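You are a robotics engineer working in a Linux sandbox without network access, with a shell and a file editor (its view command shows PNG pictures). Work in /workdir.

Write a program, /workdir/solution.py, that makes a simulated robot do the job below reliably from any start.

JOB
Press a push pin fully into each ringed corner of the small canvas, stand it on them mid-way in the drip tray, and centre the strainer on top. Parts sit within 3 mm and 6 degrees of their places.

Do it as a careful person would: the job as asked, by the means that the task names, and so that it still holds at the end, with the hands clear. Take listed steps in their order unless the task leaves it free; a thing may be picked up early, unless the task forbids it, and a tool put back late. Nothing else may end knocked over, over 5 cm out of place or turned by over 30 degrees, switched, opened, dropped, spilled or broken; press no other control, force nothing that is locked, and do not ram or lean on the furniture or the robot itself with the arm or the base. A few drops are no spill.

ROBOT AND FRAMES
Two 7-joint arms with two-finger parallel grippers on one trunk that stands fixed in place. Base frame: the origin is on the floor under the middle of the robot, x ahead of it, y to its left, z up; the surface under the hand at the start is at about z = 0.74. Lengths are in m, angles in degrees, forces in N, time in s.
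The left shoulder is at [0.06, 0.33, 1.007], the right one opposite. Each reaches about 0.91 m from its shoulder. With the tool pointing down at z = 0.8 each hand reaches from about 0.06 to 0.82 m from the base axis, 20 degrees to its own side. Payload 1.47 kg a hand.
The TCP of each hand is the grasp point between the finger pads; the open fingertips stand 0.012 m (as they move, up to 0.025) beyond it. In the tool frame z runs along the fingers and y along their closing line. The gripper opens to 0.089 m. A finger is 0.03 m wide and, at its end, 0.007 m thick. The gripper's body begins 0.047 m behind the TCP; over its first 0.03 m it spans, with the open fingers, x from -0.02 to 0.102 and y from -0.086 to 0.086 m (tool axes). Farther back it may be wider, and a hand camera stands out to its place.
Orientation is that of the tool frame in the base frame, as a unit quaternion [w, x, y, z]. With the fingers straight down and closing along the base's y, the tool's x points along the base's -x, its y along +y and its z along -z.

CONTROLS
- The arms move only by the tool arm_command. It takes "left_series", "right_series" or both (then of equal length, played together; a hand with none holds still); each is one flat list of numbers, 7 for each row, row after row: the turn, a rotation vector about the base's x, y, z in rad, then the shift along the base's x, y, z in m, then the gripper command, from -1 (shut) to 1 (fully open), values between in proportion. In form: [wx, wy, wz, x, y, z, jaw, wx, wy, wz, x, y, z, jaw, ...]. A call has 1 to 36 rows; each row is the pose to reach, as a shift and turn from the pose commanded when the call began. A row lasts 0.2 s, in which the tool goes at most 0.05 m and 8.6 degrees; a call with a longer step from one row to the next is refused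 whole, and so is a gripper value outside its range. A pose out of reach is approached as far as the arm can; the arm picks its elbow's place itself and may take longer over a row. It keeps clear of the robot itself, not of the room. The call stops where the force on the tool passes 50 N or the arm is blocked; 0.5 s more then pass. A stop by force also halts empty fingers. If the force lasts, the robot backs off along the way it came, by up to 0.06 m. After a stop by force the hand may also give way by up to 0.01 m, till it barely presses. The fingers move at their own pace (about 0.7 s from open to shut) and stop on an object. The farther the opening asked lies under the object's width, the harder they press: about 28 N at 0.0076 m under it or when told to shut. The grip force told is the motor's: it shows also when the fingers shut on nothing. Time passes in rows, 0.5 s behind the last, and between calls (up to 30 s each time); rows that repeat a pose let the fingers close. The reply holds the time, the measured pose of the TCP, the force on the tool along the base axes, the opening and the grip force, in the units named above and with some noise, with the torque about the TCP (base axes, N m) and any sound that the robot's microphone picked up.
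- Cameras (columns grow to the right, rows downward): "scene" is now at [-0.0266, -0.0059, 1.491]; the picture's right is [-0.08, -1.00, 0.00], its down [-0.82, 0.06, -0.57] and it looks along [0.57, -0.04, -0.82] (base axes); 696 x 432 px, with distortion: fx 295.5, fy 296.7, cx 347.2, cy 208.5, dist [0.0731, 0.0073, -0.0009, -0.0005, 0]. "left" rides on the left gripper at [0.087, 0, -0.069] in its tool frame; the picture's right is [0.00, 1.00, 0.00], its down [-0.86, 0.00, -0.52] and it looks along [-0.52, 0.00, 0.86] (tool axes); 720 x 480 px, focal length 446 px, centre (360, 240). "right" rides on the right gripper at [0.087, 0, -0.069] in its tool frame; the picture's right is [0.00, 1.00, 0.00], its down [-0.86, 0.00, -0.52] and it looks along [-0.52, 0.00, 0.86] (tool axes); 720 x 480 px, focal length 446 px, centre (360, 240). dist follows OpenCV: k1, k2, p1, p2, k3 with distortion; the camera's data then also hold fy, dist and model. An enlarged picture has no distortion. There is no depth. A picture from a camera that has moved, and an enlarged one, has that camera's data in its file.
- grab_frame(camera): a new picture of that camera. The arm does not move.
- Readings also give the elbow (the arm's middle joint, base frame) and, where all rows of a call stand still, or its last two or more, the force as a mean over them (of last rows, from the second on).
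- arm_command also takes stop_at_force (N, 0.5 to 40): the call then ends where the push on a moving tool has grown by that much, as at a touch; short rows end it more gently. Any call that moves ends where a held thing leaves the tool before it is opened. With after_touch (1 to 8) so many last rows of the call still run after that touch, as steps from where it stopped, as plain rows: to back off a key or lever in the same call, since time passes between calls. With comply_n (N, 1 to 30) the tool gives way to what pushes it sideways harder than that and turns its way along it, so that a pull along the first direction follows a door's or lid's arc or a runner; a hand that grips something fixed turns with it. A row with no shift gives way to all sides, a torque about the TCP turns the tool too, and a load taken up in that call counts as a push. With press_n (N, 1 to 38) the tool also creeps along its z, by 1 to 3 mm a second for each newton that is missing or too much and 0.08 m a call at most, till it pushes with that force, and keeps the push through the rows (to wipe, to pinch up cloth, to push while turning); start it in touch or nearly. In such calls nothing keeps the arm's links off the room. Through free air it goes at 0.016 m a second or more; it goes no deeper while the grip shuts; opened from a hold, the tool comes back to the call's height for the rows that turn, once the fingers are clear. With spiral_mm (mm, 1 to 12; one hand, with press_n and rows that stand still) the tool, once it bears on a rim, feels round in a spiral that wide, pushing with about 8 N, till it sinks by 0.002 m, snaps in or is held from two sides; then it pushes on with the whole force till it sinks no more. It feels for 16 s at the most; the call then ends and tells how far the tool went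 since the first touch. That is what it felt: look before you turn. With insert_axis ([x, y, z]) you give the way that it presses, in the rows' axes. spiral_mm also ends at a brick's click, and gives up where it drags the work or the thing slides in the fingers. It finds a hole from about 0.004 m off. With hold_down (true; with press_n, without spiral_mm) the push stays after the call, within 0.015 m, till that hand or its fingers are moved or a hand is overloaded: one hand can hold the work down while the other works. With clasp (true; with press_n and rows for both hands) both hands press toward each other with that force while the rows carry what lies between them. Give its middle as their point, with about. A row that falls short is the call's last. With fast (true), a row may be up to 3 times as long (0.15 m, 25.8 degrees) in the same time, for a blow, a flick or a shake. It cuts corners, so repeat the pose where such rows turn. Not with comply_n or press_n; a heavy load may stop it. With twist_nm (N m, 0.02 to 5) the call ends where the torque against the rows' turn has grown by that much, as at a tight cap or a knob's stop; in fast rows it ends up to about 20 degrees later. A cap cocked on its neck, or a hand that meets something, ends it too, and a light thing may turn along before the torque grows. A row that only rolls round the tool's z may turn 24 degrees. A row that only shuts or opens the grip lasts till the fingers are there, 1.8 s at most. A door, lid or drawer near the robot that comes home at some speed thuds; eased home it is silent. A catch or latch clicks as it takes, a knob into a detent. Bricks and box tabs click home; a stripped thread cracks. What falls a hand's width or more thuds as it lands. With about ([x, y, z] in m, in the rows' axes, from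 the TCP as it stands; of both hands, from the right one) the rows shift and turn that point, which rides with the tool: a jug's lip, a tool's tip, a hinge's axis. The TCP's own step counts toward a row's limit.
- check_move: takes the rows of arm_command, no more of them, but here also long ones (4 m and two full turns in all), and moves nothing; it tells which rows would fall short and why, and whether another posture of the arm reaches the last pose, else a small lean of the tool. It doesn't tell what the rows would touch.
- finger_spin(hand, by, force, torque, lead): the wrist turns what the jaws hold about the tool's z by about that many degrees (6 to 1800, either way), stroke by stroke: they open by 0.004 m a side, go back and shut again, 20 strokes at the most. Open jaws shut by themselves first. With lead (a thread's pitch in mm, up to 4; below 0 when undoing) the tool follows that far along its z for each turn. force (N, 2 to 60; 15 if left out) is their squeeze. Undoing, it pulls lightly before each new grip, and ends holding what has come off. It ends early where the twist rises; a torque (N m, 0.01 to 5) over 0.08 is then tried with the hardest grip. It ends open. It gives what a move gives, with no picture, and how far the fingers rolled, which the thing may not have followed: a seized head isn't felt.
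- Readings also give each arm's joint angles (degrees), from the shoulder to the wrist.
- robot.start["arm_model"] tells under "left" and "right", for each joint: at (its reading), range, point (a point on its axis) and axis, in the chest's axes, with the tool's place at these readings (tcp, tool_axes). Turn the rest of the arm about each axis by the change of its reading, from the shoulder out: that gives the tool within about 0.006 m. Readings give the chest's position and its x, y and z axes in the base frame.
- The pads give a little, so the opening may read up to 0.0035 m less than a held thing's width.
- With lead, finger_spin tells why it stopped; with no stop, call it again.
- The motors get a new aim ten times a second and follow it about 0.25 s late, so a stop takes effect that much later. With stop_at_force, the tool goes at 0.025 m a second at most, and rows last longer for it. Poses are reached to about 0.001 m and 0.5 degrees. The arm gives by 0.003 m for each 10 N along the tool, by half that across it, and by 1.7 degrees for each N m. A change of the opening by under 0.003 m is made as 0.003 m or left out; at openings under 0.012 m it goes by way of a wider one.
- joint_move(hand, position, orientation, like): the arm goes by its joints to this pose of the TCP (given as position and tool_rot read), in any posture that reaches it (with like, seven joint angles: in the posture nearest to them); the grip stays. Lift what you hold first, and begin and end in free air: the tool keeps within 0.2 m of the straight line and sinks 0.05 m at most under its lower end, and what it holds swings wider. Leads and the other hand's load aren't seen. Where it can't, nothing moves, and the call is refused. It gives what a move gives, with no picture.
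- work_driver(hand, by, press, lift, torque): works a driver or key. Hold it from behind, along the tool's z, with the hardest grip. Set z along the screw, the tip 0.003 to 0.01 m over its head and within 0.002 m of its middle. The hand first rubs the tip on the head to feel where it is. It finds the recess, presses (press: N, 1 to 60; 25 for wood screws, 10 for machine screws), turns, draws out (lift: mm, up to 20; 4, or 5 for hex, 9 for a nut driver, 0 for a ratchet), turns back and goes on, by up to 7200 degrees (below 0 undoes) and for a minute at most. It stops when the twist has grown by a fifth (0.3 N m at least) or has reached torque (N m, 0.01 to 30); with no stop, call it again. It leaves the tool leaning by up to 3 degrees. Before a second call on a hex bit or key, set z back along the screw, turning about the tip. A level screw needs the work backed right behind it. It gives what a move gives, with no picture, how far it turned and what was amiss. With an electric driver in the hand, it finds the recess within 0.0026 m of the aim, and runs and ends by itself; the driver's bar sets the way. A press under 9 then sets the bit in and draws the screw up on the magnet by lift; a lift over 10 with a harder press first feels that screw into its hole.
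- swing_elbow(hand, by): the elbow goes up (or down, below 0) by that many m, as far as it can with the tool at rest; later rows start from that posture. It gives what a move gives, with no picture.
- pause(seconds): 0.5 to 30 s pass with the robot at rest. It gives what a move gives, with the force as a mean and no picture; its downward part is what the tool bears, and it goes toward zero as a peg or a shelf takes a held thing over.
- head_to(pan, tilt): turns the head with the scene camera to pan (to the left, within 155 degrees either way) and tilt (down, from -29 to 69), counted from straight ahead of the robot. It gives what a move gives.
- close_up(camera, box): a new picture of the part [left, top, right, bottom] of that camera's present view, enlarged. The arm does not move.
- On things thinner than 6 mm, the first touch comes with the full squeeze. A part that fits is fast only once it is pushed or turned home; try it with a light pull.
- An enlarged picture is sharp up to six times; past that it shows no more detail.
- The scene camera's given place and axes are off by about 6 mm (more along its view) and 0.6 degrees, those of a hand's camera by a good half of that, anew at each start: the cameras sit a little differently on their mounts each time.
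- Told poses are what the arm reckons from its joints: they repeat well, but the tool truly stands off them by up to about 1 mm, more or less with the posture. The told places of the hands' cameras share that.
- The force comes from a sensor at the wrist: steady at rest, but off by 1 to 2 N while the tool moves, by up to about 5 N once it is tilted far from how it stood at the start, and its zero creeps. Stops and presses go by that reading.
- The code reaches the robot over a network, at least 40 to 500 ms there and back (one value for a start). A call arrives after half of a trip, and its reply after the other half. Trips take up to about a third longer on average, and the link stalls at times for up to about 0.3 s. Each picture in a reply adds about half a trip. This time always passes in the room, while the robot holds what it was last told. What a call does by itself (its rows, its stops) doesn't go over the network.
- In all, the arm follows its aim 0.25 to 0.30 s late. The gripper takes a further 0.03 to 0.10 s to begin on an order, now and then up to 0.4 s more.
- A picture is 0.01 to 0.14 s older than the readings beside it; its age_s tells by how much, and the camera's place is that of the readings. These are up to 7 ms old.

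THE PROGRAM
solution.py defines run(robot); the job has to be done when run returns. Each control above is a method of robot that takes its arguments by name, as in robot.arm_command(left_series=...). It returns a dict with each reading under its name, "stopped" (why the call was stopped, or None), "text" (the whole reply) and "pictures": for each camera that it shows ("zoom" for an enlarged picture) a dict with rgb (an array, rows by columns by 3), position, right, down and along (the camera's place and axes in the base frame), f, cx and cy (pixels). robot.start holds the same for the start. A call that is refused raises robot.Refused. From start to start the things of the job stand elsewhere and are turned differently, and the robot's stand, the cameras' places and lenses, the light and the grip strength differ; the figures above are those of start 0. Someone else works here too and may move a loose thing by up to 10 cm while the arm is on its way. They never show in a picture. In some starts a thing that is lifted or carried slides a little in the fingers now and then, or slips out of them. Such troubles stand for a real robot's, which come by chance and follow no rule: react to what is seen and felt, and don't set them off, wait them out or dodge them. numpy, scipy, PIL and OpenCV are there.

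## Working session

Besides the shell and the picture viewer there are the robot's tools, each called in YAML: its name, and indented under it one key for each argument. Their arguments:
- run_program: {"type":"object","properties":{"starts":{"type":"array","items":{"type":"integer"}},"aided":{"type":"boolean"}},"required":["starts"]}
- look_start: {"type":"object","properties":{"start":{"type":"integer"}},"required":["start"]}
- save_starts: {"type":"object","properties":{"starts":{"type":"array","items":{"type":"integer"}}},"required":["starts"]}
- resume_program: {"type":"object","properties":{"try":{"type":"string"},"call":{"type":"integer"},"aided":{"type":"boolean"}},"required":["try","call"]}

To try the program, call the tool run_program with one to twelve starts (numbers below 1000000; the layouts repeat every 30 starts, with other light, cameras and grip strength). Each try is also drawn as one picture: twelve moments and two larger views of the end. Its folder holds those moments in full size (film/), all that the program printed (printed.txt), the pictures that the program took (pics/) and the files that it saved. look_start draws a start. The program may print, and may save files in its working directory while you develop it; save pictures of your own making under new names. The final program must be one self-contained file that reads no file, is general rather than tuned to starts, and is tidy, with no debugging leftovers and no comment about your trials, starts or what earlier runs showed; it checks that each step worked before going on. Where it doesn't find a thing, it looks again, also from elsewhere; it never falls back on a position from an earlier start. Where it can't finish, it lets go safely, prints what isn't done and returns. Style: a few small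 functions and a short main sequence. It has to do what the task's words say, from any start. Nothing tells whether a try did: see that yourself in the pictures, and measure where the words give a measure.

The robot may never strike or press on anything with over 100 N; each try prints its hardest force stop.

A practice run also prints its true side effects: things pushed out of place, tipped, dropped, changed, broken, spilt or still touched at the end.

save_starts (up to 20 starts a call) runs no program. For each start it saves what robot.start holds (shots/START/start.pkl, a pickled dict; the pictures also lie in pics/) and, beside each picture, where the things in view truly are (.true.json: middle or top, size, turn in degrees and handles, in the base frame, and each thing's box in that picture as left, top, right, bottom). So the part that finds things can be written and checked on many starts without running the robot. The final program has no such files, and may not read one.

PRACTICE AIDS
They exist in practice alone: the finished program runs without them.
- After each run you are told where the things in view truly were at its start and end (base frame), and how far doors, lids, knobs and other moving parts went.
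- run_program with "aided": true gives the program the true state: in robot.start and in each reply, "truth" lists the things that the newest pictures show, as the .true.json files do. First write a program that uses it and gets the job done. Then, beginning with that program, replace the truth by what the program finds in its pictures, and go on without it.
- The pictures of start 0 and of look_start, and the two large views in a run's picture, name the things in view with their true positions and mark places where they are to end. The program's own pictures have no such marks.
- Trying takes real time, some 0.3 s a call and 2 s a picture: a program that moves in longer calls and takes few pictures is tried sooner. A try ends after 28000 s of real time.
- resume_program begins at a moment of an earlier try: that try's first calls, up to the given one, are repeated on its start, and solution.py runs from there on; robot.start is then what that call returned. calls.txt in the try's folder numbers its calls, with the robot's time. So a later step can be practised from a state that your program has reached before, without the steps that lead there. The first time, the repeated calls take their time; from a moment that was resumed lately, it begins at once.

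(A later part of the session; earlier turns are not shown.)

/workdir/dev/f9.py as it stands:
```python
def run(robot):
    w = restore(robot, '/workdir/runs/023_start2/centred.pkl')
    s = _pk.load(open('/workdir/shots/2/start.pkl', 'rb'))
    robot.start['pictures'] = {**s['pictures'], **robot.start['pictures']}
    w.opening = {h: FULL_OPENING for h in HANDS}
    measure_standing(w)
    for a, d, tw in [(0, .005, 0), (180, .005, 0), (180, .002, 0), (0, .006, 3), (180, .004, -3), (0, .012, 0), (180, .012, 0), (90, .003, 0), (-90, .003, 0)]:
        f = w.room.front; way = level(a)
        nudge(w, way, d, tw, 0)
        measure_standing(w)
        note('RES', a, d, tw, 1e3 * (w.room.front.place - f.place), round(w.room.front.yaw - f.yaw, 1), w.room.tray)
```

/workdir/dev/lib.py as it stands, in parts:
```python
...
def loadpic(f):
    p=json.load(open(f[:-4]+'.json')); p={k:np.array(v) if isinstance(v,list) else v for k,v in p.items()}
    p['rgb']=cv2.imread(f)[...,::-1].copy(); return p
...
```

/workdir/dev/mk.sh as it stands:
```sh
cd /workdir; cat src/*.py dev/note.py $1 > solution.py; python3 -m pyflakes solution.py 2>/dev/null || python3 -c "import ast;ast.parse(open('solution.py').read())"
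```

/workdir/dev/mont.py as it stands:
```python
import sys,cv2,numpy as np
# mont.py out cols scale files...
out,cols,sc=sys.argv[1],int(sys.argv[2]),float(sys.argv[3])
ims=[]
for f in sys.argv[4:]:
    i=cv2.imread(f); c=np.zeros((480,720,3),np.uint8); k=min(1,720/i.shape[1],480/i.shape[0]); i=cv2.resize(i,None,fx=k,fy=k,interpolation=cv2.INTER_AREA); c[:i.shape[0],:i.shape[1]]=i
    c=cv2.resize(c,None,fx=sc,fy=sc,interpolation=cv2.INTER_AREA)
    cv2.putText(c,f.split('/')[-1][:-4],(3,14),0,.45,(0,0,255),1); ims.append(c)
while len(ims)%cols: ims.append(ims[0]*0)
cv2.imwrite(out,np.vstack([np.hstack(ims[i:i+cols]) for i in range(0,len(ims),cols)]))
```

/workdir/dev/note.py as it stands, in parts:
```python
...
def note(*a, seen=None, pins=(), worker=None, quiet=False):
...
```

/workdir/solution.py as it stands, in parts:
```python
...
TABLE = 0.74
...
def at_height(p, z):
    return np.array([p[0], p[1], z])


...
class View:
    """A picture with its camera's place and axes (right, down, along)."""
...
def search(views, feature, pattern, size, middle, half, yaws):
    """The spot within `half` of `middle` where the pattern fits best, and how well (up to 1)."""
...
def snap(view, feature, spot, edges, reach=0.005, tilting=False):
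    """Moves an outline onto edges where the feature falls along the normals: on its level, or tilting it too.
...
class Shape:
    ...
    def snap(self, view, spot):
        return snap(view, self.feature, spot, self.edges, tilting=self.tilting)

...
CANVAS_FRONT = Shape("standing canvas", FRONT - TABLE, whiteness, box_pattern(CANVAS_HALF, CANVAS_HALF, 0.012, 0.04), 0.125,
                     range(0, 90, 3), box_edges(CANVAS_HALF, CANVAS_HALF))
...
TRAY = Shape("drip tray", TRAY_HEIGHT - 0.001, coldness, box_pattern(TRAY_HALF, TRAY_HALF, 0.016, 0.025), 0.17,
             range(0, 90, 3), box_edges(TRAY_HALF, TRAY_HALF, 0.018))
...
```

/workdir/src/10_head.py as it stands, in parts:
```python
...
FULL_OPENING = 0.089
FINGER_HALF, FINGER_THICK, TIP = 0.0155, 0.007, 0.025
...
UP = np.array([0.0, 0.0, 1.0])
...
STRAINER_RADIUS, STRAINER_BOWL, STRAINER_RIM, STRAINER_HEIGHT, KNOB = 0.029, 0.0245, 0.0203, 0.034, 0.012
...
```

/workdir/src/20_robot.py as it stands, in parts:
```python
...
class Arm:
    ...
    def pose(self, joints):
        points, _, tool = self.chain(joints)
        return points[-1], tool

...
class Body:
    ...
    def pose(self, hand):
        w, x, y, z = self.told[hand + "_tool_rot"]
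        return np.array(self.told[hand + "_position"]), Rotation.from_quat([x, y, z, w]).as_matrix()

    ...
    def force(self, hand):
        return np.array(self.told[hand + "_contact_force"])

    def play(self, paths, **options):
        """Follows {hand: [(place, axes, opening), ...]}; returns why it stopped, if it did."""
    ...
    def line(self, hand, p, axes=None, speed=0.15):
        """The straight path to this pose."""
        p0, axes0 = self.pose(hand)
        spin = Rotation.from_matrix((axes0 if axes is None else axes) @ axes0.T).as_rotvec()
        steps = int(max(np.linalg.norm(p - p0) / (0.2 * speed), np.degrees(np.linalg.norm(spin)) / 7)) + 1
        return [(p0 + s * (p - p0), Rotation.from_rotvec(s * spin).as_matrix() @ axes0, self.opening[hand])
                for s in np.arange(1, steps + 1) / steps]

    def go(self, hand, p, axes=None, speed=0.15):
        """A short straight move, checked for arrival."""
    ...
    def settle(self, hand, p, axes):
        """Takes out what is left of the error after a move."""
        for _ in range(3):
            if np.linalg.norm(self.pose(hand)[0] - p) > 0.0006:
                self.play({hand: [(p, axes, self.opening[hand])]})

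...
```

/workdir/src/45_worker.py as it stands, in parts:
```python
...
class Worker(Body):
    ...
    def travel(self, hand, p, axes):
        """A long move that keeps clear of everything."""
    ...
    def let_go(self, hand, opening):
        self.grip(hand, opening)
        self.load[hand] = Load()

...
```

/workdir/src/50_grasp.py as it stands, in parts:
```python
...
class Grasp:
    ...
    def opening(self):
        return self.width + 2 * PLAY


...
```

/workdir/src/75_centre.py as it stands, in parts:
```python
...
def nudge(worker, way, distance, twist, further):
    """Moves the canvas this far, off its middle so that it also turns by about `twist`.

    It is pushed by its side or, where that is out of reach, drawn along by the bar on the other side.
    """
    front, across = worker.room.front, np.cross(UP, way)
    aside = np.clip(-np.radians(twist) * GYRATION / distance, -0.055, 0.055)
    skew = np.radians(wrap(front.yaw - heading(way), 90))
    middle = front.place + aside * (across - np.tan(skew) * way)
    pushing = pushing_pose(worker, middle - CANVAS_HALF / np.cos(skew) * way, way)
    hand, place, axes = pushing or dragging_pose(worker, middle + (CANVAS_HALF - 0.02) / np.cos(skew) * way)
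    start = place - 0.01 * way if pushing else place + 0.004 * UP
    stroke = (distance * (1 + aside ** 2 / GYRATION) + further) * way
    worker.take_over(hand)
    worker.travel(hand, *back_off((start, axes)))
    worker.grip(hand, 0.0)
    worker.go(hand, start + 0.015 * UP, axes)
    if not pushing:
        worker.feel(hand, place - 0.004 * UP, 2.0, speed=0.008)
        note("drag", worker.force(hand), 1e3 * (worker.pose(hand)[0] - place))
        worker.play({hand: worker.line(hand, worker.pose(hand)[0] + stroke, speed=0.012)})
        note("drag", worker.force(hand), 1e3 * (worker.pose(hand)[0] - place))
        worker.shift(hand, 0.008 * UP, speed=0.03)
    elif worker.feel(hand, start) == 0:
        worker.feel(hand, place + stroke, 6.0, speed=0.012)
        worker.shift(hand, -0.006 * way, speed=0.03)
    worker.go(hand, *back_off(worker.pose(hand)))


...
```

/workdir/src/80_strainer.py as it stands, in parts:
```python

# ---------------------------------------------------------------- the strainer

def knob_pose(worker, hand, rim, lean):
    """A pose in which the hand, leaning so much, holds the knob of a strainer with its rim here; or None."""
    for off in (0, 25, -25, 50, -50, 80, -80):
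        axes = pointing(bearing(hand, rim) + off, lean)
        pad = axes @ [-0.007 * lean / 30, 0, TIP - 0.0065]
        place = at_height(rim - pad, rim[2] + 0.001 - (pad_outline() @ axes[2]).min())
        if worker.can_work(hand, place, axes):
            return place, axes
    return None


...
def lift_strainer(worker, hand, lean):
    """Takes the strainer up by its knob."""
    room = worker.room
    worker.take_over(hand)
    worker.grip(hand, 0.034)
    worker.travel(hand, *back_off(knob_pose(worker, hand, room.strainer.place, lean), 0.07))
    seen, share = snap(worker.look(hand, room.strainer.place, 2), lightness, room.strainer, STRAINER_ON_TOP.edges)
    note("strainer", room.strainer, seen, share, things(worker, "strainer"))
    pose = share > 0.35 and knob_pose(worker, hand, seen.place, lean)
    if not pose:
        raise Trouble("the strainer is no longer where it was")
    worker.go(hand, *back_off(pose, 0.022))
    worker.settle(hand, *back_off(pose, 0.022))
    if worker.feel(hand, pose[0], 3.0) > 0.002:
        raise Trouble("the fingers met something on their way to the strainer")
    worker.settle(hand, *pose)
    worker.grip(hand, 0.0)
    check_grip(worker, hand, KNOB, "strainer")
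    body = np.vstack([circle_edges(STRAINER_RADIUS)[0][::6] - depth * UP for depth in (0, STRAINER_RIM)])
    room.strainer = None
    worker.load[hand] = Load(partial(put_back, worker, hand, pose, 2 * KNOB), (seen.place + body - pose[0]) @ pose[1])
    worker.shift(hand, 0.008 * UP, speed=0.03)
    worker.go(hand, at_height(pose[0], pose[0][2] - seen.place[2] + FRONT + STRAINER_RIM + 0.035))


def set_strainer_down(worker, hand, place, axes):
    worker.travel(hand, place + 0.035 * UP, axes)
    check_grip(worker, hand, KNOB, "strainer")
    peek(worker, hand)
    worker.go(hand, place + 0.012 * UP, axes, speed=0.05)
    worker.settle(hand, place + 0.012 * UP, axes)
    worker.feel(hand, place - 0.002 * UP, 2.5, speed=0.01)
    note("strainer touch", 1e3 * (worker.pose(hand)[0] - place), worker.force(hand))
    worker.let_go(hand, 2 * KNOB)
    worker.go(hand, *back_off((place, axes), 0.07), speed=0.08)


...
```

resume_program:
  try: "023_start2"
  call: 429
  aided: true

```text
start 2: the program crashed; ended at 726 s after 30 calls; force stops 0; side effects: none; picture: runs/029_start2/film.png
truly, at the start (base frame, m): small white canvas middle [0.476, -0.091, 0.748], turned -15.0 degrees; pouring strainer middle [0.778, -0.115, 0.757], turned -131.0 degrees; large push pin middle [0.632, 0.011, 0.751], turned 116.0 degrees; large push pin middle [0.589, 0.067, 0.747], turned 163.0 degrees; large push pin middle [0.579, 0.115, 0.747], turned -31.0 degrees; large push pin middle [0.685, -0.041, 0.751], turned 98.0 degrees; canvas leaflet middle [0.636, 0.345, 0.873], turned -11.0 degrees; cork block middle [0.485, 0.097, 0.75], turned 0.0 degrees; drip tray middle [0.705, 0.052, 0.747], turned 0.0 degrees
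truly, at the end (base frame, m): small white canvas middle [0.705, 0.049, 0.773], turned 88.0 degrees; pouring strainer middle [0.778, -0.115, 0.757], turned -131.0 degrees; large push pin middle [0.764, -0.015, 0.759], turned 176.0 degrees; large push pin middle [0.646, 0.114, 0.759], turned -87.0 degrees; large push pin middle [0.641, -0.01, 0.758], turned 161.0 degrees; large push pin middle [0.77, 0.109, 0.759], turned 64.0 degrees; drip tray middle [0.703, 0.05, 0.747], turned -1.0 degrees; cork block middle [0.485, 0.097, 0.75], turned 0.0 degrees; canvas leaflet middle [0.636, 0.345, 0.873], turned -11.0 degrees; medium divider middle [0.955, -0.057, 0.775], turned 0.0 degrees; slotted block middle [0.955, 0.007, 0.751], turned 0.0 degrees
['right']
Traceback (most recent call last):
  File "solution.py", line 2064, in run
    measure_standing(w)
    ~~~~~~~~~~~~~~~~^^^
  File "solution.py", line 1780, in measure_standing
    raise Trouble("the canvas doesn't stand in the tray")
<run_path>.Trouble: the canvas doesn't stand in the tray
```

```bash
cd /workdir && cut -c1-260 runs/029_start2/log.txt; ls runs/029_start2/pics | tail; tail -3 runs/029_start2/calls.txt | cut -c1-200
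```

```text
[2 676s r392] standing Spot([703.9  51.1],-0.4) Spot([703.8  50. ],-0.7) [([0.703, 0.051, 0.773], 180, 89.0)] [([0.703, 0.05, 0.747], 0, -1.0)]
[15 698s r406] standing Spot([709.5  48.9],-2.4) Spot([703.9  49.7],-0.6) [([0.708, 0.049, 0.773], 180, 87.0)] [([0.703, 0.05, 0.747], 0, -1.0)]
[15 698s r406] RES 0 0.005 0 [ 5.603  -2.2487  0.    ] -2.0 Spot([703.9  49.7],-0.6)
[30 725s r424] TROUBLE the canvas doesn't stand in the tray
492_right.json
492_right.png
494_right.json
494_right.png
506_right.json
506_right.png
508_right.json
508_right.png
510_right.json
510_right.png
457 721.6 s grab_frame
458 725.3 s joint_move
459 725.6 s grab_frame
```

```bash
cd /workdir && python dev/mont.py /tmp/m.png 3 0.7 runs/029_start2/pics/494_right.png runs/029_start2/pics/506_right.png runs/029_start2/pics/508_right.png runs/029_start2/pics/510_right.png; tail -32 runs/029_start2/calls.txt | cut -c1-200
```

```text
428 675.0 s joint_move
429 675.3 s grab_frame
430 676.5 s joint_move
431 676.9 s grab_frame
432 679.4 s joint_move
433 681.2 s arm_command
434 682.4 s arm_command
435 684.0 s arm_command
436 686.3 s arm_command
437 687.5 s arm_command
438 688.9 s arm_command
439 690.7 s joint_move
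440 691.0 s grab_frame
441 693.6 s joint_move
442 693.9 s grab_frame
443 697.6 s joint_move
444 697.9 s grab_frame
445 701.0 s joint_move
446 703.8 s joint_move
447 705.4 s arm_command
448 706.6 s arm_command
449 708.2 s arm_command
450 710.5 s arm_command
451 711.7 s arm_command
452 713.3 s arm_command
453 716.0 s joint_move
454 718.3 s joint_move
455 718.6 s grab_frame
456 721.3 s joint_move
457 721.6 s grab_frame
458 725.3 s joint_move
459 725.6 s grab_frame
```

View /tmp/m.png

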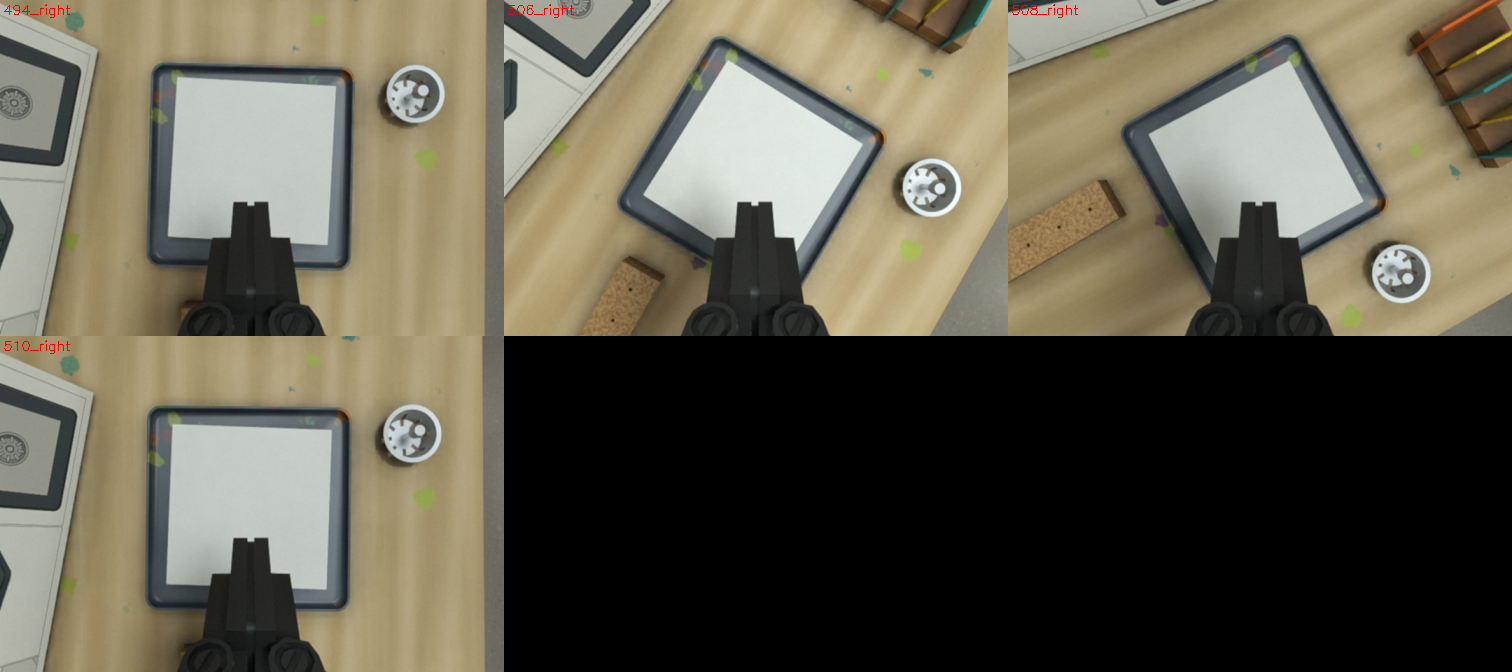

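```bash
cd /workdir && cat dev/lib.py | head -40; cat > dev/t30.py <<'E'
import sys; sys.path.insert(0,'dev')
from lib import *
exec(open('solution.py').read().split('import pickle as _pk')[0])
import pickle
r,corr,_,_=pickle.load(open('runs/023_start2/centred.pkl','rb'))
for n in (492,494,506,508,510):
    v=View(loadpic(f'runs/029_start2/pics/{n}_right.png'),corr['right'])
    for sh,near,half in ((CANVAS_FRONT,np.array([.7095,.0489,0]),.03),(TRAY,np.array([.704,.05,0]),.02)):
        spot,score=search([v],sh.feature,sh.pattern,sh.size,at_height(near,TABLE+sh.height),half,sh.yaws)
        s,share=sh.snap(v,spot)
        print(n,sh.name,round(score,2),round(share,2),s.place.round(4),round(s.yaw,1))
E
python dev/t30.py
```

```text
import glob,pickle,json
for _f in sorted(glob.glob('/workdir/src/*.py')): exec(compile(open(_f).read(),_f,'exec'))
np.set_printoptions(precision=4,suppress=True,linewidth=170)
def start(s): return pickle.load(open(f'/workdir/shots/{s}/start.pkl','rb'))
def loadpic(f):
    p=json.load(open(f[:-4]+'.json')); p={k:np.array(v) if isinstance(v,list) else v for k,v in p.items()}
    p['rgb']=cv2.imread(f)[...,::-1].copy(); return p
def data(run):
    meta,T=pickle.load(open(f'/workdir/runs/{run}/data.pkl','rb'))
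    for k,(h,p,at) in meta.items(): p['rgb']=cv2.imdecode(p['rgb'],1)
    return meta,T
def mont(ims,cols,sc=.5,out='/workdir/dev/m.png',names=None):
    o=[]
    for k,i in enumerate(ims):
        i=np.nan_to_num(i)
        if i.ndim==2: i=np.dstack([i]*3)
        i=cv2.resize(np.clip(i,0,255).astype(np.uint8),None,fx=sc,fy=sc,interpolation=cv2.INTER_AREA)
        if names: cv2.putText(i,str(names[k]),(3,14),0,.45,(255,0,0),1)
        o.append(i)
    H=max(i.shape[0] for i in o);W=max(i.shape[1] for i in o)
    o=[np.pad(i,((0,H-i.shape[0]),(0,W-i.shape[1]),(0,0))) for i in o]
    while len(o)%cols:o.append(o[0]*0)
    cv2.imwrite(out,np.vstack([np.hstack(o[i:i+cols]) for i in range(0,len(o),cols)])[...,::-1])
492 standing canvas 0.53 0.83 [0.709  0.0489 0.781 ] 87.5
492 drip tray 0.81 0.78 [0.704  0.0497 0.753 ] -0.7
494 standing canvas 0.61 0.88 [0.7091 0.0489 0.781 ] -2.5
494 drip tray 0.82 0.73 [0.7039 0.0497 0.753 ] -0.6
506 standing canvas 0.49 0.83 [0.7061 0.0492 0.781 ] 87.7
506 drip tray 0.8 0.8 [0.7041 0.0499 0.753 ] -0.7
508 standing canvas 0.5 0.85 [0.7057 0.0491 0.781 ] 87.8
508 drip tray 0.81 0.78 [0.7039 0.0497 0.753 ] -0.7
510 standing canvas 0.54 0.62 [0.7171 0.0487 0.781 ] -2.0
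510 drip tray 0.82 0.7 [0.7038 0.0499 0.753 ] -0.7
```

```bash
cd /workdir && cat src/60_pins.py; grep -n "FULL_OPENING" /tmp/src_023/*.py | cut -c1-170
```

```text
# ---------------------------------------------------------------- the pins

def inspect_pin(worker, place):
    """The pins at about this place, the nearest first."""
    hand, room = by_nearness(place)[0], worker.room
    worker.take_over(hand)
    target = at_height(place, room.floor(place) + 0.008)
    views = [worker.view_from_above(hand, target, 0.22, zoom=4)]
    if room.gap(target) < 0.04:
        room.refresh(worker.look(hand))
        note("refresh", room.tray, room.canvas, room.cork, things(worker, "tray"), things(worker, "white canvas"), things(worker, "cork"))
    for stances in ([(off, lean) for off in (0, 25, -25, 50, -50, 75, -75, 100, -100) for lean in (0, 62, 10)],
                    [(off, lean) for lean in (60, 5, 50) for off in (60, -60, 35, -35, 90, -90)]):
        if len(Silhouette(views[0], target).outline) < 30:
            break
        views.append(worker.view(hand, target, 0.22, stances, zoom=4))
        pins = sorted(find_pins(views, target), key=lambda pin: np.linalg.norm(pin.middle - target))
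        if pins:
            return [laid_flat(pin, room.floor(pin.middle)) for pin in pins]
    return []


def laid_flat(pin, floor):
    """A pin that seems to lie on the floor, put right onto it."""
    if abs(pin.axis[2]) > 0.14 or abs(pin.middle[2] - floor - PIN_RADIUS) > 0.0035:
        return pin
    return Pin.around(at_height(pin.middle, floor + 0.0072), unit(level(heading(pin.axis)) + 0.03 * UP))


def choose_grasp(worker, pin, neighbours, skip=0):
    """The best hand and grasp for a pin, after skipping so many unlike ones that were tried before."""
    options = []
    for holds in (square_holds, oblique_holds):
        checked = set()
        for grasp in pin_grasps(worker.room, pin, neighbours, holds):
            key = grasp.part, grasp.axes.tobytes()
            if key not in checked and len(checked) < 80:
                checked.add(key)
                hands = [hand for hand in HANDS if worker.can_work(hand, grasp.place, grasp.axes)]
                if hands:
                    options.append((grasp, min(hands, key=lambda hand: stretch(hand, grasp.place, grasp.axes))))
                    if len(options) % (skip + 1) == 0:
                        break
        if len(options) > skip and options[skip][0].merit > 10:
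            break
    if not options:
        raise Trouble("the fingers don't fit round a pin")
    return sorted(options, key=lambda option: -option[0].merit)[min(skip, len(options) - 1)]


def pick_pin(worker, hand, grasp, pin):
    """Takes the pin up; returns its pose in the tool frame."""
    held, back = pin.in_tool(grasp.place, grasp.axes), -grasp.axes[:, 2]
    worker.take_over(hand)
    worker.grip(hand, grasp.opening)
    worker.travel(hand, grasp.place + APPROACH * back, grasp.axes)
    worker.go(hand, grasp.place + 0.035 * back, grasp.axes)
    seen = [Silhouette(worker.look(hand, pin.middle, 4), pin.middle)]
    again = refine_pin(seen, pin, np.eye(3)[:2], UP[None])
    if support(seen, again) < 0.3 or np.linalg.norm(again.middle - pin.middle) > 0.005 or angle(again.axis, pin.axis) > 8:
        worker.go(hand, grasp.place + APPROACH * back)
        raise Trouble("a pin is no longer where it was")
    place = grasp.place + again.middle - pin.middle
    worker.go(hand, place + 0.02 * back, grasp.axes)
    worker.settle(hand, place + 0.02 * back, grasp.axes)
    short = worker.feel(hand, place)
    if short > 0.0025:
        worker.go(hand, place + APPROACH * back, grasp.axes)
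        raise Trouble("the fingers met something on their way to a pin")
    worker.settle(hand, place + (short + 0.0005) * back * (short > 0), grasp.axes)
    worker.grip(hand, 0.0)
    check_holding(worker, hand)
    worker.load[hand] = Load(partial(lay_pin_down, worker, hand, held))
    worker.go(hand, place + 0.015 * UP, grasp.axes, speed=0.04)
    worker.go(hand, place + 0.015 * UP + (APPROACH - 0.01) * back, grasp.axes)
    check_holding(worker, hand)
    return held


def check_holding(worker, hand):
    if worker.width(hand) < 0.008:
        raise Trouble(f"the {hand} hand holds no pin")


def lay_pin_down(worker, hand, held):
    """Lays the pin down in a free part of the tray; returns where."""
    room = worker.room
    spots = room.tray.world(grid((-0.06, 0.06), (-0.06, 0.06), (0, 0), step=0.015))
    spots[:, 2] = TABLE + TRAY_FLOOR + PIN_RADIUS
    free = np.minimum(room.gap(spots, [Pin.around(place, UP) for place in room.loose]), 0.045)
    near = np.linalg.norm(spots - SHOULDER[hand], axis=1)
    rise = np.clip(np.degrees(np.arctan2(held.axis[2], abs(held.axis[0]))), -30, 30) * -np.sign(held.axis[0] or 1)
    for spot in spots[np.argsort(0.1 * near - free)]:
        for off in (0, 30, -30, 60, -60, 90, -90):
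            axes = pointing(bearing(hand, spot) + off, -rise * (abs(held.axis[0]) > 0.5 or abs(held.axis[2]) > 0.5))
            place = spot - axes @ held.middle
            if worker.can_work(hand, place + 0.002 * UP, axes):
                worker.take_over(hand)
                worker.travel(hand, place - APPROACH * axes[:, 2], axes)
                worker.go(hand, place + 0.018 * UP, axes)
                worker.feel(hand, place - 0.002 * UP, 3.0, speed=0.015)
                worker.shift(hand, 0.0007 * UP)
                worker.let_go(hand, worker.width(hand) + 0.012)
                worker.shift(hand, -APPROACH * axes[:, 2])
                return spot
    raise Trouble("there is no place to lay a pin down")


def taking_pose(pin, giver_axes, held):
    """The pose in which the other hand holds this pin by its head."""
    y = giver_axes[:, 1] * (1 if held.axis[2] > -0.7 else -1)
    axes = frame(pin.axis, np.cross(y, pin.axis))
    return pin.at(-max(overhang(held) + 0.0025, 0.0085) - TIP), axes


def pin_meeting(worker, giver, held):
    """The poses of the giver and of the taker for handing this pin over."""
    slant = np.degrees(np.arctan2(held.axis[0], held.axis[2]))
    half = turn([0, 1, 0], slant / 2)
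    for place, meeting in meetings(giver, worker.room.tray.place, (0.85, 0.89, 0.94, 1.0)):
        axes = meeting @ frame(half[:, 2], -np.sign(slant) * half[:, 0]).T
        poses = {giver: (place - axes @ held.middle, axes)}
        poses[other(giver)] = taking_pose(held.in_world(*poses[giver]), axes, held)
        if all(worker.is_free(hand, p - back * tool[:, 2], tool)
               for hand, (p, tool) in poses.items() for back in (0, APPROACH)):
            return poses
    raise Trouble("the hands can't meet")


def measure_held(worker, hand, held, watchers=()):
    """The pin's pose in this hand, as its camera and those of the watchers see it."""
    check_holding(worker, hand)
    place, axes = worker.pose(hand)
    pin = Pin(held.root * [1, 0, 1], unit(held.axis * [1, 0, 1])).in_world(place, axes)
    views = [worker.look(camera, pin.middle, 3) for camera in (hand, *watchers)]
    fits = [match_held(views, pin, axes[:, 1])]
    if fits[0][1] < 0.45:
        fits.append(match_held(views, fits[0][0], axes[:, 1]))
    pin, match = max(fits, key=lambda fit: fit[1])
    note("held", hand, pin.in_tool(place, axes), round(match, 2), pins=[pin], worker=worker)
    if match < 0.36:
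        raise Trouble("the pin in the hand is not to be seen")
    return pin.in_tool(place, axes)


def hand_over_pin(worker, giver, held):
    """Passes a pin to the other hand, which takes it by its head; returns its pose there."""
    taker = other(giver)
    poses = pin_meeting(worker, giver, held)
    worker.travel(giver, *poses[giver])
    check_holding(worker, giver)
    worker.grip(taker, 0.026)
    worker.travel(taker, *back_off(poses[taker]))
    held = measure_held(worker, giver, held, [taker])
    if overhang(held) > 0.0115:
        raise Trouble("the pin's head doesn't stand out of the fingers")
    pin = held.in_world(*worker.pose(giver))
    pose = taking_pose(pin, worker.pose(giver)[1], held)
    worker.go(taker, *back_off(pose, 0.02))
    worker.settle(taker, *back_off(pose, 0.02))
    if worker.feel(taker, pose[0]) > 0.002 or not 0.0115 < worker.grip(taker, 0.0) < 0.016:
        worker.grip(taker, 0.026)
        worker.go(taker, *back_off(pose))
        raise Trouble("the other hand missed the pin's head")
    held = pin.in_tool(*worker.pose(taker))
    worker.load[taker] = Load(partial(lay_pin_down, worker, taker, held))
    worker.let_go(giver, 0.03)
    worker.go(giver, *back_off(worker.pose(giver)))
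    return held


def press(worker, hand, aim, axes, force):
    """Presses straight down to `aim` till it snaps or the force is reached, and eases off; tells whether it gave.

    The arm gives outward under the load, so it goes in steps, each of which also steers back.
    """
    arm = at_height(aim - SHOULDER[hand], 0)
    inward = -0.25 * PRESS_STEP * arm / (arm @ arm)
    rest, touch, firm = worker.force(hand)[2], None, False
    for _ in range(60):
        height, push = worker.pose(hand)[0][2], worker.force(hand)[2] - rest
        touch = touch or (height if push > 1.5 else None)
        firm = push > 9.5 and height > max(touch - 0.0007, aim[2] + NEEDLE - 0.003)
        _TR.append((round(1e3 * (height - aim[2]), 1), round(push, 1)))
        if firm or height < aim[2] - 0.002 or push > force or "heard: snap" in worker.told["text"]:
            break
        worker.play({hand: [(at_height(aim, height - PRESS_STEP) + inward * (push > 1.5), axes, 0.0)] * 2})
    note("press", "snap" in worker.told["text"], " ".join(f"{a}/{b}" for a, b in _TR)); _TR.clear()
    for _ in range(12):
        if worker.force(hand)[2] - rest < 2.5:
            break
        worker.play({hand: [(at_height(aim, worker.pose(hand)[0][2] + 2 * PRESS_STEP) - 2 * inward, axes, 0.0)]})
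    return touch is not None and not firm


def upright_pose(worker, hand, ring, held):
    """A pose in which the held pin sits in this ring."""
    for off in (0, 20, -20, 45, -45, 70, -70, 100, -100):
        axes = pointing(bearing(hand, ring) + off)
        axes = swing(axes @ held.axis, -UP) @ axes
        if worker.can_work(hand, ring + HOVER * UP - axes @ held.root, axes, 0.035):
            return ring - axes @ held.root, axes
    raise Trouble("a ring is out of reach")


def find_ring_below(worker, hand, number, held):
    """Brings the held pin over this ring; returns the ring's exact place."""
    room = worker.room
    for _ in range(3):
        ring = ring_places(room.canvas)[number]
        place, axes = upright_pose(worker, hand, ring, held)
        worker.travel(hand, *back_off((place + HOVER * UP, axes), 0.035))
        worker.go(hand, place + HOVER * UP, axes)
        check_holding(worker, hand)
        found = find_ring(worker.look(hand, ring, 4), ring, 0.004)
        if found is not None:
            return found
        worker.shift(hand, 0.035 * UP)
        room.canvas = same_way_round(worker.locate(CANVAS, room.canvas.place, other(hand)), room.canvas)
        worker.take_over(hand)
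    raise Trouble("a ring is not to be seen")


def insert_pin(worker, hand, number, held):
    """Presses the held pin into this ring and lets go of it."""
    worker.take_over(hand)
    for aside in (0, 0.002, -0.002):
        ring = find_ring_below(worker, hand, number, held)
        held = measure_held(worker, hand, held)
        if held.axis[2] < 0.85 or held.root[2] < TIP + 0.002:
            raise Trouble("the pin sits badly in the fingers")
        place, axes = upright_pose(worker, hand, ring, held)
        place = place + aside * at_height(axes[:, 0], 0)
        worker.go(hand, place + (NEEDLE + 0.003) * UP, axes, speed=0.05)
        worker.settle(hand, place + (NEEDLE + 0.003) * UP, axes)
        if press(worker, hand, place, axes, 28):
            worker.let_go(hand, 0.026)
            worker.go(hand, place + 0.02 * UP, axes)
            return press_home(worker, hand, ring, pointing(heading(axes[:, 0])))
        worker.go(hand, place + (HOVER + 0.035) * UP, axes)
    raise Trouble("the needle did not find its hole")


def press_home(worker, hand, ring, axes):
    """Feels with shut fingertips whether the pin is fully in, and presses it home if it isn't."""
    def standing_out():
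        height = worker.feel(hand, home - 0.0045 * UP, 3.0, speed=0.012) - 0.0045
        note("top", 1e3 * height, 1e3 * (worker.pose(hand)[0] - home))
        worker.go(hand, home + 0.013 * UP, axes)
        return height

    home = ring + (PIN_LENGTH + TIP) * UP
    worker.go(hand, home + 0.013 * UP, axes)
    worker.grip(hand, 0.0)
    height = standing_out()
    if height > 0.001:
        press(worker, hand, home, axes, 34)
        worker.go(hand, home + 0.013 * UP, axes)
        height = standing_out()
    worker.go(hand, home + 0.04 * UP, axes)
    if not -0.0035 < height < 0.0017:
        raise Trouble("a pin did not go fully in")


def fit_pin(worker, pin, neighbours, skip):
    """Takes a pin to an empty ring, or, if it is hard to take, to a better place."""
    room = worker.room
    grasp, hand = choose_grasp(worker, pin, neighbours, skip)
    note("grasp", hand, grasp.part, round(grasp.merit, 1), pin, len(neighbours), worker=worker)
    held = pick_pin(worker, hand, grasp, pin)
    if grasp.part == "body":
        room.loose.insert(0, lay_pin_down(worker, hand, held))
        return
    if grasp.part == "collar":
        hand, held = other(hand), hand_over_pin(worker, hand, held)
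    number = min(set(range(4)) - room.filled)
    insert_pin(worker, hand, number, held)
    room.filled.add(number)


def press_in_pins(worker):
    """Fills the empty rings, with the pins that lie most freely and were tried least often first."""
    def freedom(place):
        return room.gap(place, [Pin.around(near, UP) for near in places if near is not place])

    room = worker.room
    places = loose_places(room, survey(worker, thorough=bool(room.tried)))
    room.loose = sorted(places, key=lambda place: (room.tries(place), -freedom(place)))
    note("loose", np.round(room.loose, 3).tolist())
    for _ in range(16):
        if room.loose and len(room.filled) < 4:
            place = room.loose.pop(0)
            room.tried.append(place)
            pins = inspect_pin(worker, place)
            if pins:
                fit_pin(worker, pins[0], pins[1:], room.tries(place) - 1)
    if len(room.filled) < 4:
        raise Trouble(f"only {len(room.filled)} of the four pins are in")
/tmp/src_023/10_head.py:17:FULL_OPENING = 0.089
/tmp/src_023/20_robot.py:102:        self.opening = {hand: FULL_OPENING for hand in HANDS}
/tmp/src_023/20_robot.py:133:                             2 * opening / FULL_OPENING - 1]
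/tmp/src_023/45_worker.py:109:                if not zoom and 0 < self.opening[hand] < FULL_OPENING:
/tmp/src_023/45_worker.py:110:                    self.grip(hand, FULL_OPENING)
/tmp/src_023/45_worker.py:227:            worker.let_go(hand, worker.opening[hand] or min(worker.width(hand) + 0.012, FULL_OPENING))
/tmp/src_023/45_worker.py:236:                lower_and_let_go(worker, hand, min(worker.width(hand) + 0.02, FULL_OPENING))
/tmp/src_023/75_centre.py:61:    worker.grip(hand, FULL_OPENING)
```

```bash
cd /workdir && cat src/35_pinvision.py
```

```text
# ---------------------------------------------------------------- seeing pins

@dataclass(eq=False)
class Pin:
    """A pin's pose: the root of its needle and the way that the needle points."""
    root: np.ndarray
    axis: np.ndarray

    @classmethod
    def around(cls, middle, axis):
        return cls(middle + axis * PIN_LENGTH / 2, axis)

    @property
    def middle(self):
        return self.at(-PIN_LENGTH / 2)

    def at(self, along):
        return self.root + along * self.axis

    def in_tool(self, place, axes):
        return Pin((self.root - place) @ axes, self.axis @ axes)

    def in_world(self, place, axes):
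        return Pin(place + axes @ self.root, axes @ self.axis)

    def rims(self, count=32):
        """For each of the pin's parts, points on its two rims."""
        circle = level(np.arange(count) * 360 / count) @ square_to(self.axis).T
        return [np.vstack([self.at(a) + radius * circle, self.at(b) + radius * circle])
                for a, b, radius in PIN_PARTS]


def green_places(views, middle, half):
    """The middles of the pin-sized green patches on the table."""
    picture, points = top_view(views, at_height(middle, TABLE + 0.01), half, 0.001)
    density = cv2.GaussianBlur((greenness(picture) > 0).astype(np.float32), None, 5.0)
    places = []
    for row, column in np.argwhere((density == ndimage.maximum_filter(density, 13)) & (density > 0.25)):
        if all(np.linalg.norm(points[row, column] - place) > 0.012 for place in places):
            places.append(points[row, column])
    return places


class Silhouette:
    """What is green in a view near a place: its outline, and each pixel's depth inside it in mm."""

    def __init__(self, view, near, reach=0.021):
        self.view = view
        self.scale = view.focal / np.linalg.norm(near - view.place) / 1e3
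        rgb = cv2.GaussianBlur(view.rgb, None, 1.2)
        core = cv2.morphologyEx((greenness(rgb) > 0).astype(np.uint8), cv2.MORPH_OPEN, np.ones((3, 3)))
        tint = 0.68 * ratio(rgb, 1, 0) + 0.32 * ratio(rgb, 1, 2)
        gap = self.distances(1 - core)
        around = np.r_[tint[(gap > 2.5) & (gap < 6)], 0]
        green = ((gap < 2.2) & (tint > np.median(around) + 0.085) | (core > 0)).astype(np.uint8)
        green = cv2.morphologyEx(green, cv2.MORPH_OPEN, np.ones((3, 3)))
        green = cv2.morphologyEx(green, cv2.MORPH_CLOSE, np.ones((7, 7)))
        lines = [line for line in cv2.findContours(green, cv2.RETR_EXTERNAL, cv2.CHAIN_APPROX_NONE)[0]
                 if cv2.contourArea(line) > 12 * self.scale ** 2]
        green = cv2.drawContours(0 * green, lines, -1, 1, cv2.FILLED)
        self.depth = self.distances(green) - self.distances(1 - green)
        pixels = np.vstack([line[:, 0] for line in lines] + [np.zeros((0, 2), int)])
        pixels = pixels[(pixels > 1).all(1) & (pixels < np.array(green.shape[::-1]) - 2).all(1)]
        pixels = pixels[np.linalg.norm(pixels - view.pixel(near), axis=1) < 1e3 * reach * self.scale]
        self.stride = max(1, round(0.5 * self.scale))
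        self.outline = pixels[::self.stride].astype(float)

    def distances(self, mask):
        return np.minimum(cv2.distanceTransform(mask, cv2.DIST_L2, 3) / self.scale, 50)

    def depth_at(self, points):
        pixels = np.clip(np.rint(self.view.pixel(points)).astype(int), 0, np.array(self.depth.shape[::-1]) - 1)
        return self.depth[pixels[..., 1], pixels[..., 0]]

    def misfit(self, pin):
        """How far the outline's pixels lie outside of this pin's silhouette, in mm."""
        gaps = []
        for rims in pin.rims():
            hull = self.view.pixel(rims)
            hull = hull[cv2.convexHull(hull.astype(np.float32), returnPoints=False)[:, 0]]
            normals = unit((np.roll(hull, -1, 0) - hull) @ [[0, -1], [1, 0]])
            gaps.append((self.outline @ normals.T - (hull * normals).sum(1)).max(1))
        return np.min(gaps, 0) / self.scale

    def support(self, pin):
        """About the share of the pin's contour that the outline follows."""
        hull = cv2.convexHull(self.view.pixel(np.vstack(pin.rims())).astype(np.float32))
        return np.exp(-(self.misfit(pin) / 0.4) ** 2).sum() * self.stride / cv2.arcLength(hull, True)


def support(silhouettes, pin):
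    return np.mean([silhouette.support(pin) for silhouette in silhouettes])


def refine_pin(silhouettes, pin, shifts=np.eye(3), spins=None, tolerances=(0.8, 0.2)):
    """Shifts and turns a pin, in the given directions only, till it fits the silhouettes."""
    spins = square_to(pin.axis).T[:2] if spins is None else spins

    def moved(x):
        axis = Rotation.from_rotvec(x[len(shifts):] @ spins / 10).apply(pin.axis)
        return Pin.around(pin.middle + x[:len(shifts)] @ shifts / 1e3, axis)

    def misfit(x):
        return np.concatenate([silhouette.misfit(moved(x - 10)) for silhouette in silhouettes] + [(x - 10) / 20])

    x = np.full(len(shifts) + len(spins), 10.0)
    for tolerance in tolerances:
        x = least_squares(misfit, x, loss="cauchy", f_scale=tolerance, diff_step=1e-3, max_nfev=20, ftol=1e-3).x
    return moved(x - 10)


def needle_evidence(view, pin):
    """Above zero if the picture shows a needle where this pose has one, below zero if it shows none."""
    sight = unit(view.place - pin.root)
    side = unit(np.cross(pin.axis, sight) + 1e-9)
    along = np.linspace(0.002, NEEDLE - 0.001, 12)
    if pin.axis @ sight < 0:
        along = along[along * np.tan(np.radians(angle(pin.axis, -sight))) > 0.0085]
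    if len(along) == 0:
        return 0.0
    across = np.array([-0.0021, -0.0004, 0.0, 0.0004, 0.0021])
    colours = np.log(view.sample(view.rgb, pin.at(along[:, None, None]) + across[:, None] * side) + 12)
    tones = np.dstack([colours[..., 0] - colours[..., 2], colours[..., 0] - colours[..., 1], colours[..., 1] / 3])
    contrast = np.linalg.norm(tones[:, 1:4, None] - tones[:, None, ::4], axis=-1).min(2).max(1)
    return np.nansum(np.clip(contrast / 0.08 - 1, -1, 1)) / 12


def pin_guesses(silhouettes, middles):
    """The few most unlike poses, with one of these middles, that lie wholly on green."""
    axes = [unit(level(yaw) + rise * UP) for rise, step in ((0, 12), (0.35, 18), (0.8, 24), (2, 36))
            for yaw in range(0, 360 if rise else 180, step)] + [UP]
    shapes = np.array([np.vstack(Pin.around(np.zeros(3), axis).rims(8)[::2]) for axis in axes])
    spill = sum(np.clip(-silhouette.depth_at(middles[:, None, None] + shapes), 0, 3).mean(2)
                for silhouette in silhouettes)
    guesses = []
    for flat in np.argsort(spill, axis=None)[:300]:
        guess = Pin.around(middles[flat // len(axes)], axes[flat % len(axes)])
        if len(guesses) < 5 and all(np.linalg.norm(guess.middle - known.middle) > 0.006
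                                    or abs(guess.axis @ known.axis) < 0.87 for known in guesses):
            guesses.append(guess)
    return guesses


def find_pins(views, near):
    """The pins around this place, out of two views from different sides."""
    silhouettes = [Silhouette(view, near, 0.045) for view in views]
    middles = at_height(near, TABLE) + grid((-0.03, 0.03), (-0.03, 0.03), (0.007, 0.037), step=0.002)
    middles = middles[np.min([silhouette.depth_at(middles) for silhouette in silhouettes], 0) > 3.6]
    pins = []
    while len(middles) and len(pins) < 4:
        guesses = pin_guesses(silhouettes, middles[::len(middles) // 400 + 1])
        best = max((refine_pin(silhouettes, guess) for guess in guesses), key=lambda pin: support(silhouettes, pin))
        ends = [refine_pin(silhouettes, Pin.around(best.middle, sign * best.axis), tolerances=[0.2]) for sign in (1, -1)]
        best = max(ends, key=lambda pin: support(silhouettes, pin)
                   + 0.15 * np.mean([needle_evidence(view, pin) for view in views]))
        if min(silhouette.support(best) for silhouette in silhouettes) < 0.25 or support(silhouettes, best) < 0.35:
            break
        pins.append(best)
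        middles = middles[np.linalg.norm(middles - best.middle, axis=1) > 0.0135]
        for silhouette in silhouettes:
            silhouette.outline = silhouette.outline[silhouette.misfit(best) > 0.6]
    return pins
```

```bash
cd /workdir && python - <<'E'
import re
p='src/45_worker.py'; s=open(p).read()
s=s.replace("if not zoom and 0 < self.opening[hand] < FULL_OPENING:","if not (zoom or self.load[hand].put_down) and self.opening[hand] < FULL_OPENING:")
open(p,'w').write(s)
p='src/80_strainer.py'; s=open(p).read()
s=s.replace("pad = axes @ [-0.007 * lean / 30, 0, TIP - 0.0065]","pad = axes @ [-0.007 * lean / 30, 0, TIP - 0.005]")
s=s.replace("rim[2] + 0.001 - (pad","rim[2] + 0.0025 - (pad")
s=s.replace("partial(put_back, worker, hand, pose, 2 * KNOB)","partial(put_back, worker, hand, pose, KNOB_OPENING)")
s=s.replace("worker.let_go(hand, 2 * KNOB)","worker.let_go(hand, KNOB_OPENING)")
s=s.replace("""the strainer

def knob_pose""","""the strainer

KNOB_OPENING, CARRY = KNOB + 0.006, 0.018


def knob_pose""")
s=s.replace("FRONT + STRAINER_RIM + 0.035))","FRONT + STRAINER_RIM + CARRY))")
s=s.replace("worker.travel(hand, place + 0.035 * UP, axes)","worker.travel(hand, place + CARRY * UP, axes)")
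s=s.replace("""    worker.go(hand, place + 0.012 * UP, axes, speed=0.05)
    worker.settle(hand, place + 0.012 * UP, axes)""","""    worker.go(hand, place + 0.01 * UP, axes, speed=0.05)
    worker.settle(hand, place + 0.01 * UP, axes)""")
open(p,'w').write(s)
E
sh dev/mk.sh dev/f9.py
```

```text
(no output)
```

resume_program:
  try: "023_start2"
  call: 429
  aided: true

```text
start 2: the program ran to its end; ended at 842 s after 96 calls; force stops 0; side effects: none; picture: runs/030_start2/film.png
truly, at the start (base frame, m): small white canvas middle [0.476, -0.091, 0.748], turned -15.0 degrees; pouring strainer middle [0.778, -0.115, 0.757], turned -131.0 degrees; large push pin middle [0.632, 0.011, 0.751], turned 116.0 degrees; large push pin middle [0.589, 0.067, 0.747], turned 163.0 degrees; large push pin middle [0.579, 0.115, 0.747], turned -31.0 degrees; large push pin middle [0.685, -0.041, 0.751], turned 98.0 degrees; canvas leaflet middle [0.636, 0.345, 0.873], turned -11.0 degrees; cork block middle [0.485, 0.097, 0.75], turned 0.0 degrees; drip tray middle [0.705, 0.052, 0.747], turned 0.0 degrees
truly, at the end (base frame, m): small white canvas middle [0.722, 0.044, 0.773], turned 88.0 degrees; pouring strainer middle [0.778, -0.115, 0.757], turned -131.0 degrees; drip tray middle [0.703, 0.05, 0.747], turned -1.0 degrees; cork block middle [0.485, 0.097, 0.75], turned 0.0 degrees; short divider middle [0.955, 0.039, 0.775], turned 0.0 degrees; medium divider middle [0.955, 0.007, 0.775], turned 0.0 degrees; long divider middle [0.955, 0.071, 0.775], turned 0.0 degrees; short divider middle [0.955, -0.025, 0.775], turned 0.0 degrees; medium divider middle [0.955, -0.057, 0.775], turned 0.0 degrees; canvas leaflet middle [0.636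, 0.345, 0.873], turned -11.0 degrees; slotted block middle [0.955, 0.007, 0.751], turned 0.0 degrees
['right']
```

```bash
cd /workdir && grep "RES\|drag\|TROUBLE" runs/030_start2/log.txt | cut -c1-200
```

```text
[12 692s r11] RES 0 0.005 0 [ 5.0776 -1.5518  0.    ] -1.3 Spot([703.7  49.5],-0.7)
[23 713s r22] RES 180 0.005 0 [-4.6142  0.5624  0.    ] 1.5 Spot([703.9  49.7],-0.7)
[34 733s r33] RES 180 0.002 0 [-0.1166  0.2466  0.    ] 0.0 Spot([703.9  49.9],-0.7)
[44 750s r43] RES 0 0.006 3 [6.91   0.7521 0.    ] 2.3 Spot([703.9  49.9],-0.7)
[48 759s r48] drag [0.4 0.5 0.2] [-0.1912  0.2104  0.8   ]
[49 761s r50] drag [ 0.4  0.2 -0.6] [-5.9912  0.0104  1.    ]
[54 767s r54] RES 180 0.004 -3 [-0.193  -0.2505  0.    ] -0.2 Spot([703.9  49.8],-0.7)
[64 784s r65] RES 0 0.012 0 [12.7065 -5.0653  0.    ] -4.9 Spot([704.   49.9],-0.8)
[69 796s r71] drag [-0.4  0.1  0.8] [ 0.3641 -0.4738 -0.4   ]
[70 798s r73] drag [-0.4  0.   0. ] [-11.9359   0.5262  -0.6   ]
[75 806s r78] RES 180 0.012 0 [ 0.0904 -0.2645  0.    ] 0.0 Spot([703.9  49.7],-0.7)
[85 821s r87] RES 90 0.003 0 [-0.6353  1.966   0.    ] 0.7 Spot([703.9  49.9],-0.7)
[96 841s r99] RES -90 0.003 0 [ 0.1617 -3.886   0.    ] 0.1 Spot([703.9  49.8],-0.7)
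```

```bash
cd /workdir && python - <<'E'
p='src/75_centre.py'; s=open(p).read()
s=s.replace("""        note("drag", worker.force(hand), 1e3 * (worker.pose(hand)[0] - place))
        worker.play({hand: worker.line(hand, worker.pose(hand)[0] + stroke, speed=0.012)})
""","""        note("drag", worker.force(hand), 1e3 * (worker.pose(hand)[0] - place))
        pressed = worker.pose(hand)[0] - 0.001 * UP
        worker.play({hand: [(pressed + done * stroke, axes, 0.0) for done in np.linspace(0, 1, 8)]})
""")
open(p,'w').write(s)
p='dev/f9.py'; s=open(p).read()
s=s.replace("[(0, .005, 0), (180, .005, 0), (180, .002, 0), (0, .006, 3), (180, .004, -3), (0, .012, 0), (180, .012, 0), (90, .003, 0), (-90, .003, 0)]","[(0, .012, 0), (180, .002, 0), (180, .004, 0), (0, .008, 3), (180, .004, 3), (180, .006, 0), (0, .012, 0), (180, .012, 0)]")
open(p,'w').write(s)
E
sh dev/mk.sh dev/f9.py
```

```text
(no output)
```

resume_program:
  try: "023_start2"
  call: 429
  aided: true

```text
start 2: the program ran to its end; ended at 832 s after 87 calls; force stops 0; side effects: none; picture: runs/031_start2/film.png
truly, at the start (base frame, m): small white canvas middle [0.476, -0.091, 0.748], turned -15.0 degrees; pouring strainer middle [0.778, -0.115, 0.757], turned -131.0 degrees; large push pin middle [0.632, 0.011, 0.751], turned 116.0 degrees; large push pin middle [0.589, 0.067, 0.747], turned 163.0 degrees; large push pin middle [0.579, 0.115, 0.747], turned -31.0 degrees; large push pin middle [0.685, -0.041, 0.751], turned 98.0 degrees; canvas leaflet middle [0.636, 0.345, 0.873], turned -11.0 degrees; cork block middle [0.485, 0.097, 0.75], turned 0.0 degrees; drip tray middle [0.705, 0.052, 0.747], turned 0.0 degrees
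truly, at the end (base frame, m): small white canvas middle [0.715, 0.046, 0.773], turned 88.0 degrees; pouring strainer middle [0.778, -0.115, 0.757], turned -131.0 degrees; drip tray middle [0.703, 0.05, 0.747], turned -1.0 degrees; cork block middle [0.485, 0.097, 0.75], turned 0.0 degrees; short divider middle [0.955, 0.039, 0.775], turned 0.0 degrees; medium divider middle [0.955, 0.007, 0.775], turned 0.0 degrees; short divider middle [0.955, -0.025, 0.775], turned 0.0 degrees; medium divider middle [0.955, -0.057, 0.775], turned 0.0 degrees; slotted block middle [0.955, 0.007, 0.751], turned 0.0 degrees; canvas leaflet middle [0.636, 0.345, 0.873], turned -11.0 degrees
['right']
```

```bash
cd /workdir && grep "RES\|drag\|TROUBLE" runs/031_start2/log.txt | cut -c1-200
```

```text
[12 693s r12] RES 0 0.012 0 [12.4567 -3.0163  0.    ] -2.7 Spot([703.8  49.5],-0.7)
[23 714s r23] RES 180 0.002 0 [-1.1999  0.5398  0.    ] 0.5 Spot([704.1  49.8],-0.7)
[34 735s r34] RES 180 0.004 0 [-3.0246  0.0685  0.    ] 0.5 Spot([704.   49.7],-0.7)
[44 751s r45] RES 0 0.008 3 [8.5304 1.131  0.    ] 2.8 Spot([703.5  49.8],-0.7)
[55 771s r57] RES 180 0.004 3 [-3.2309 -0.4164  0.    ] 1.4 Spot([703.8  49.6],-0.7)
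[66 791s r69] RES 180 0.006 0 [-5.0277  0.7158  0.    ] 0.8 Spot([704.   49.9],-0.7)
[76 808s r79] RES 0 0.012 0 [11.6171 -4.4339  0.    ] -4.7 Spot([703.9  50. ],-0.7)
[81 821s r86] drag [-0.1 -0.2  0.4] [ 0.4681  0.4312 -0.4   ]
[82 823s r89] drag [0.7 0.2 2.3] [-11.9319   0.6312  -0.5   ]
[87 831s r95] RES 180 0.012 0 [-8.0505 -0.1392  0.    ] 0.1 Spot([703.5  49.8],-0.7)
```

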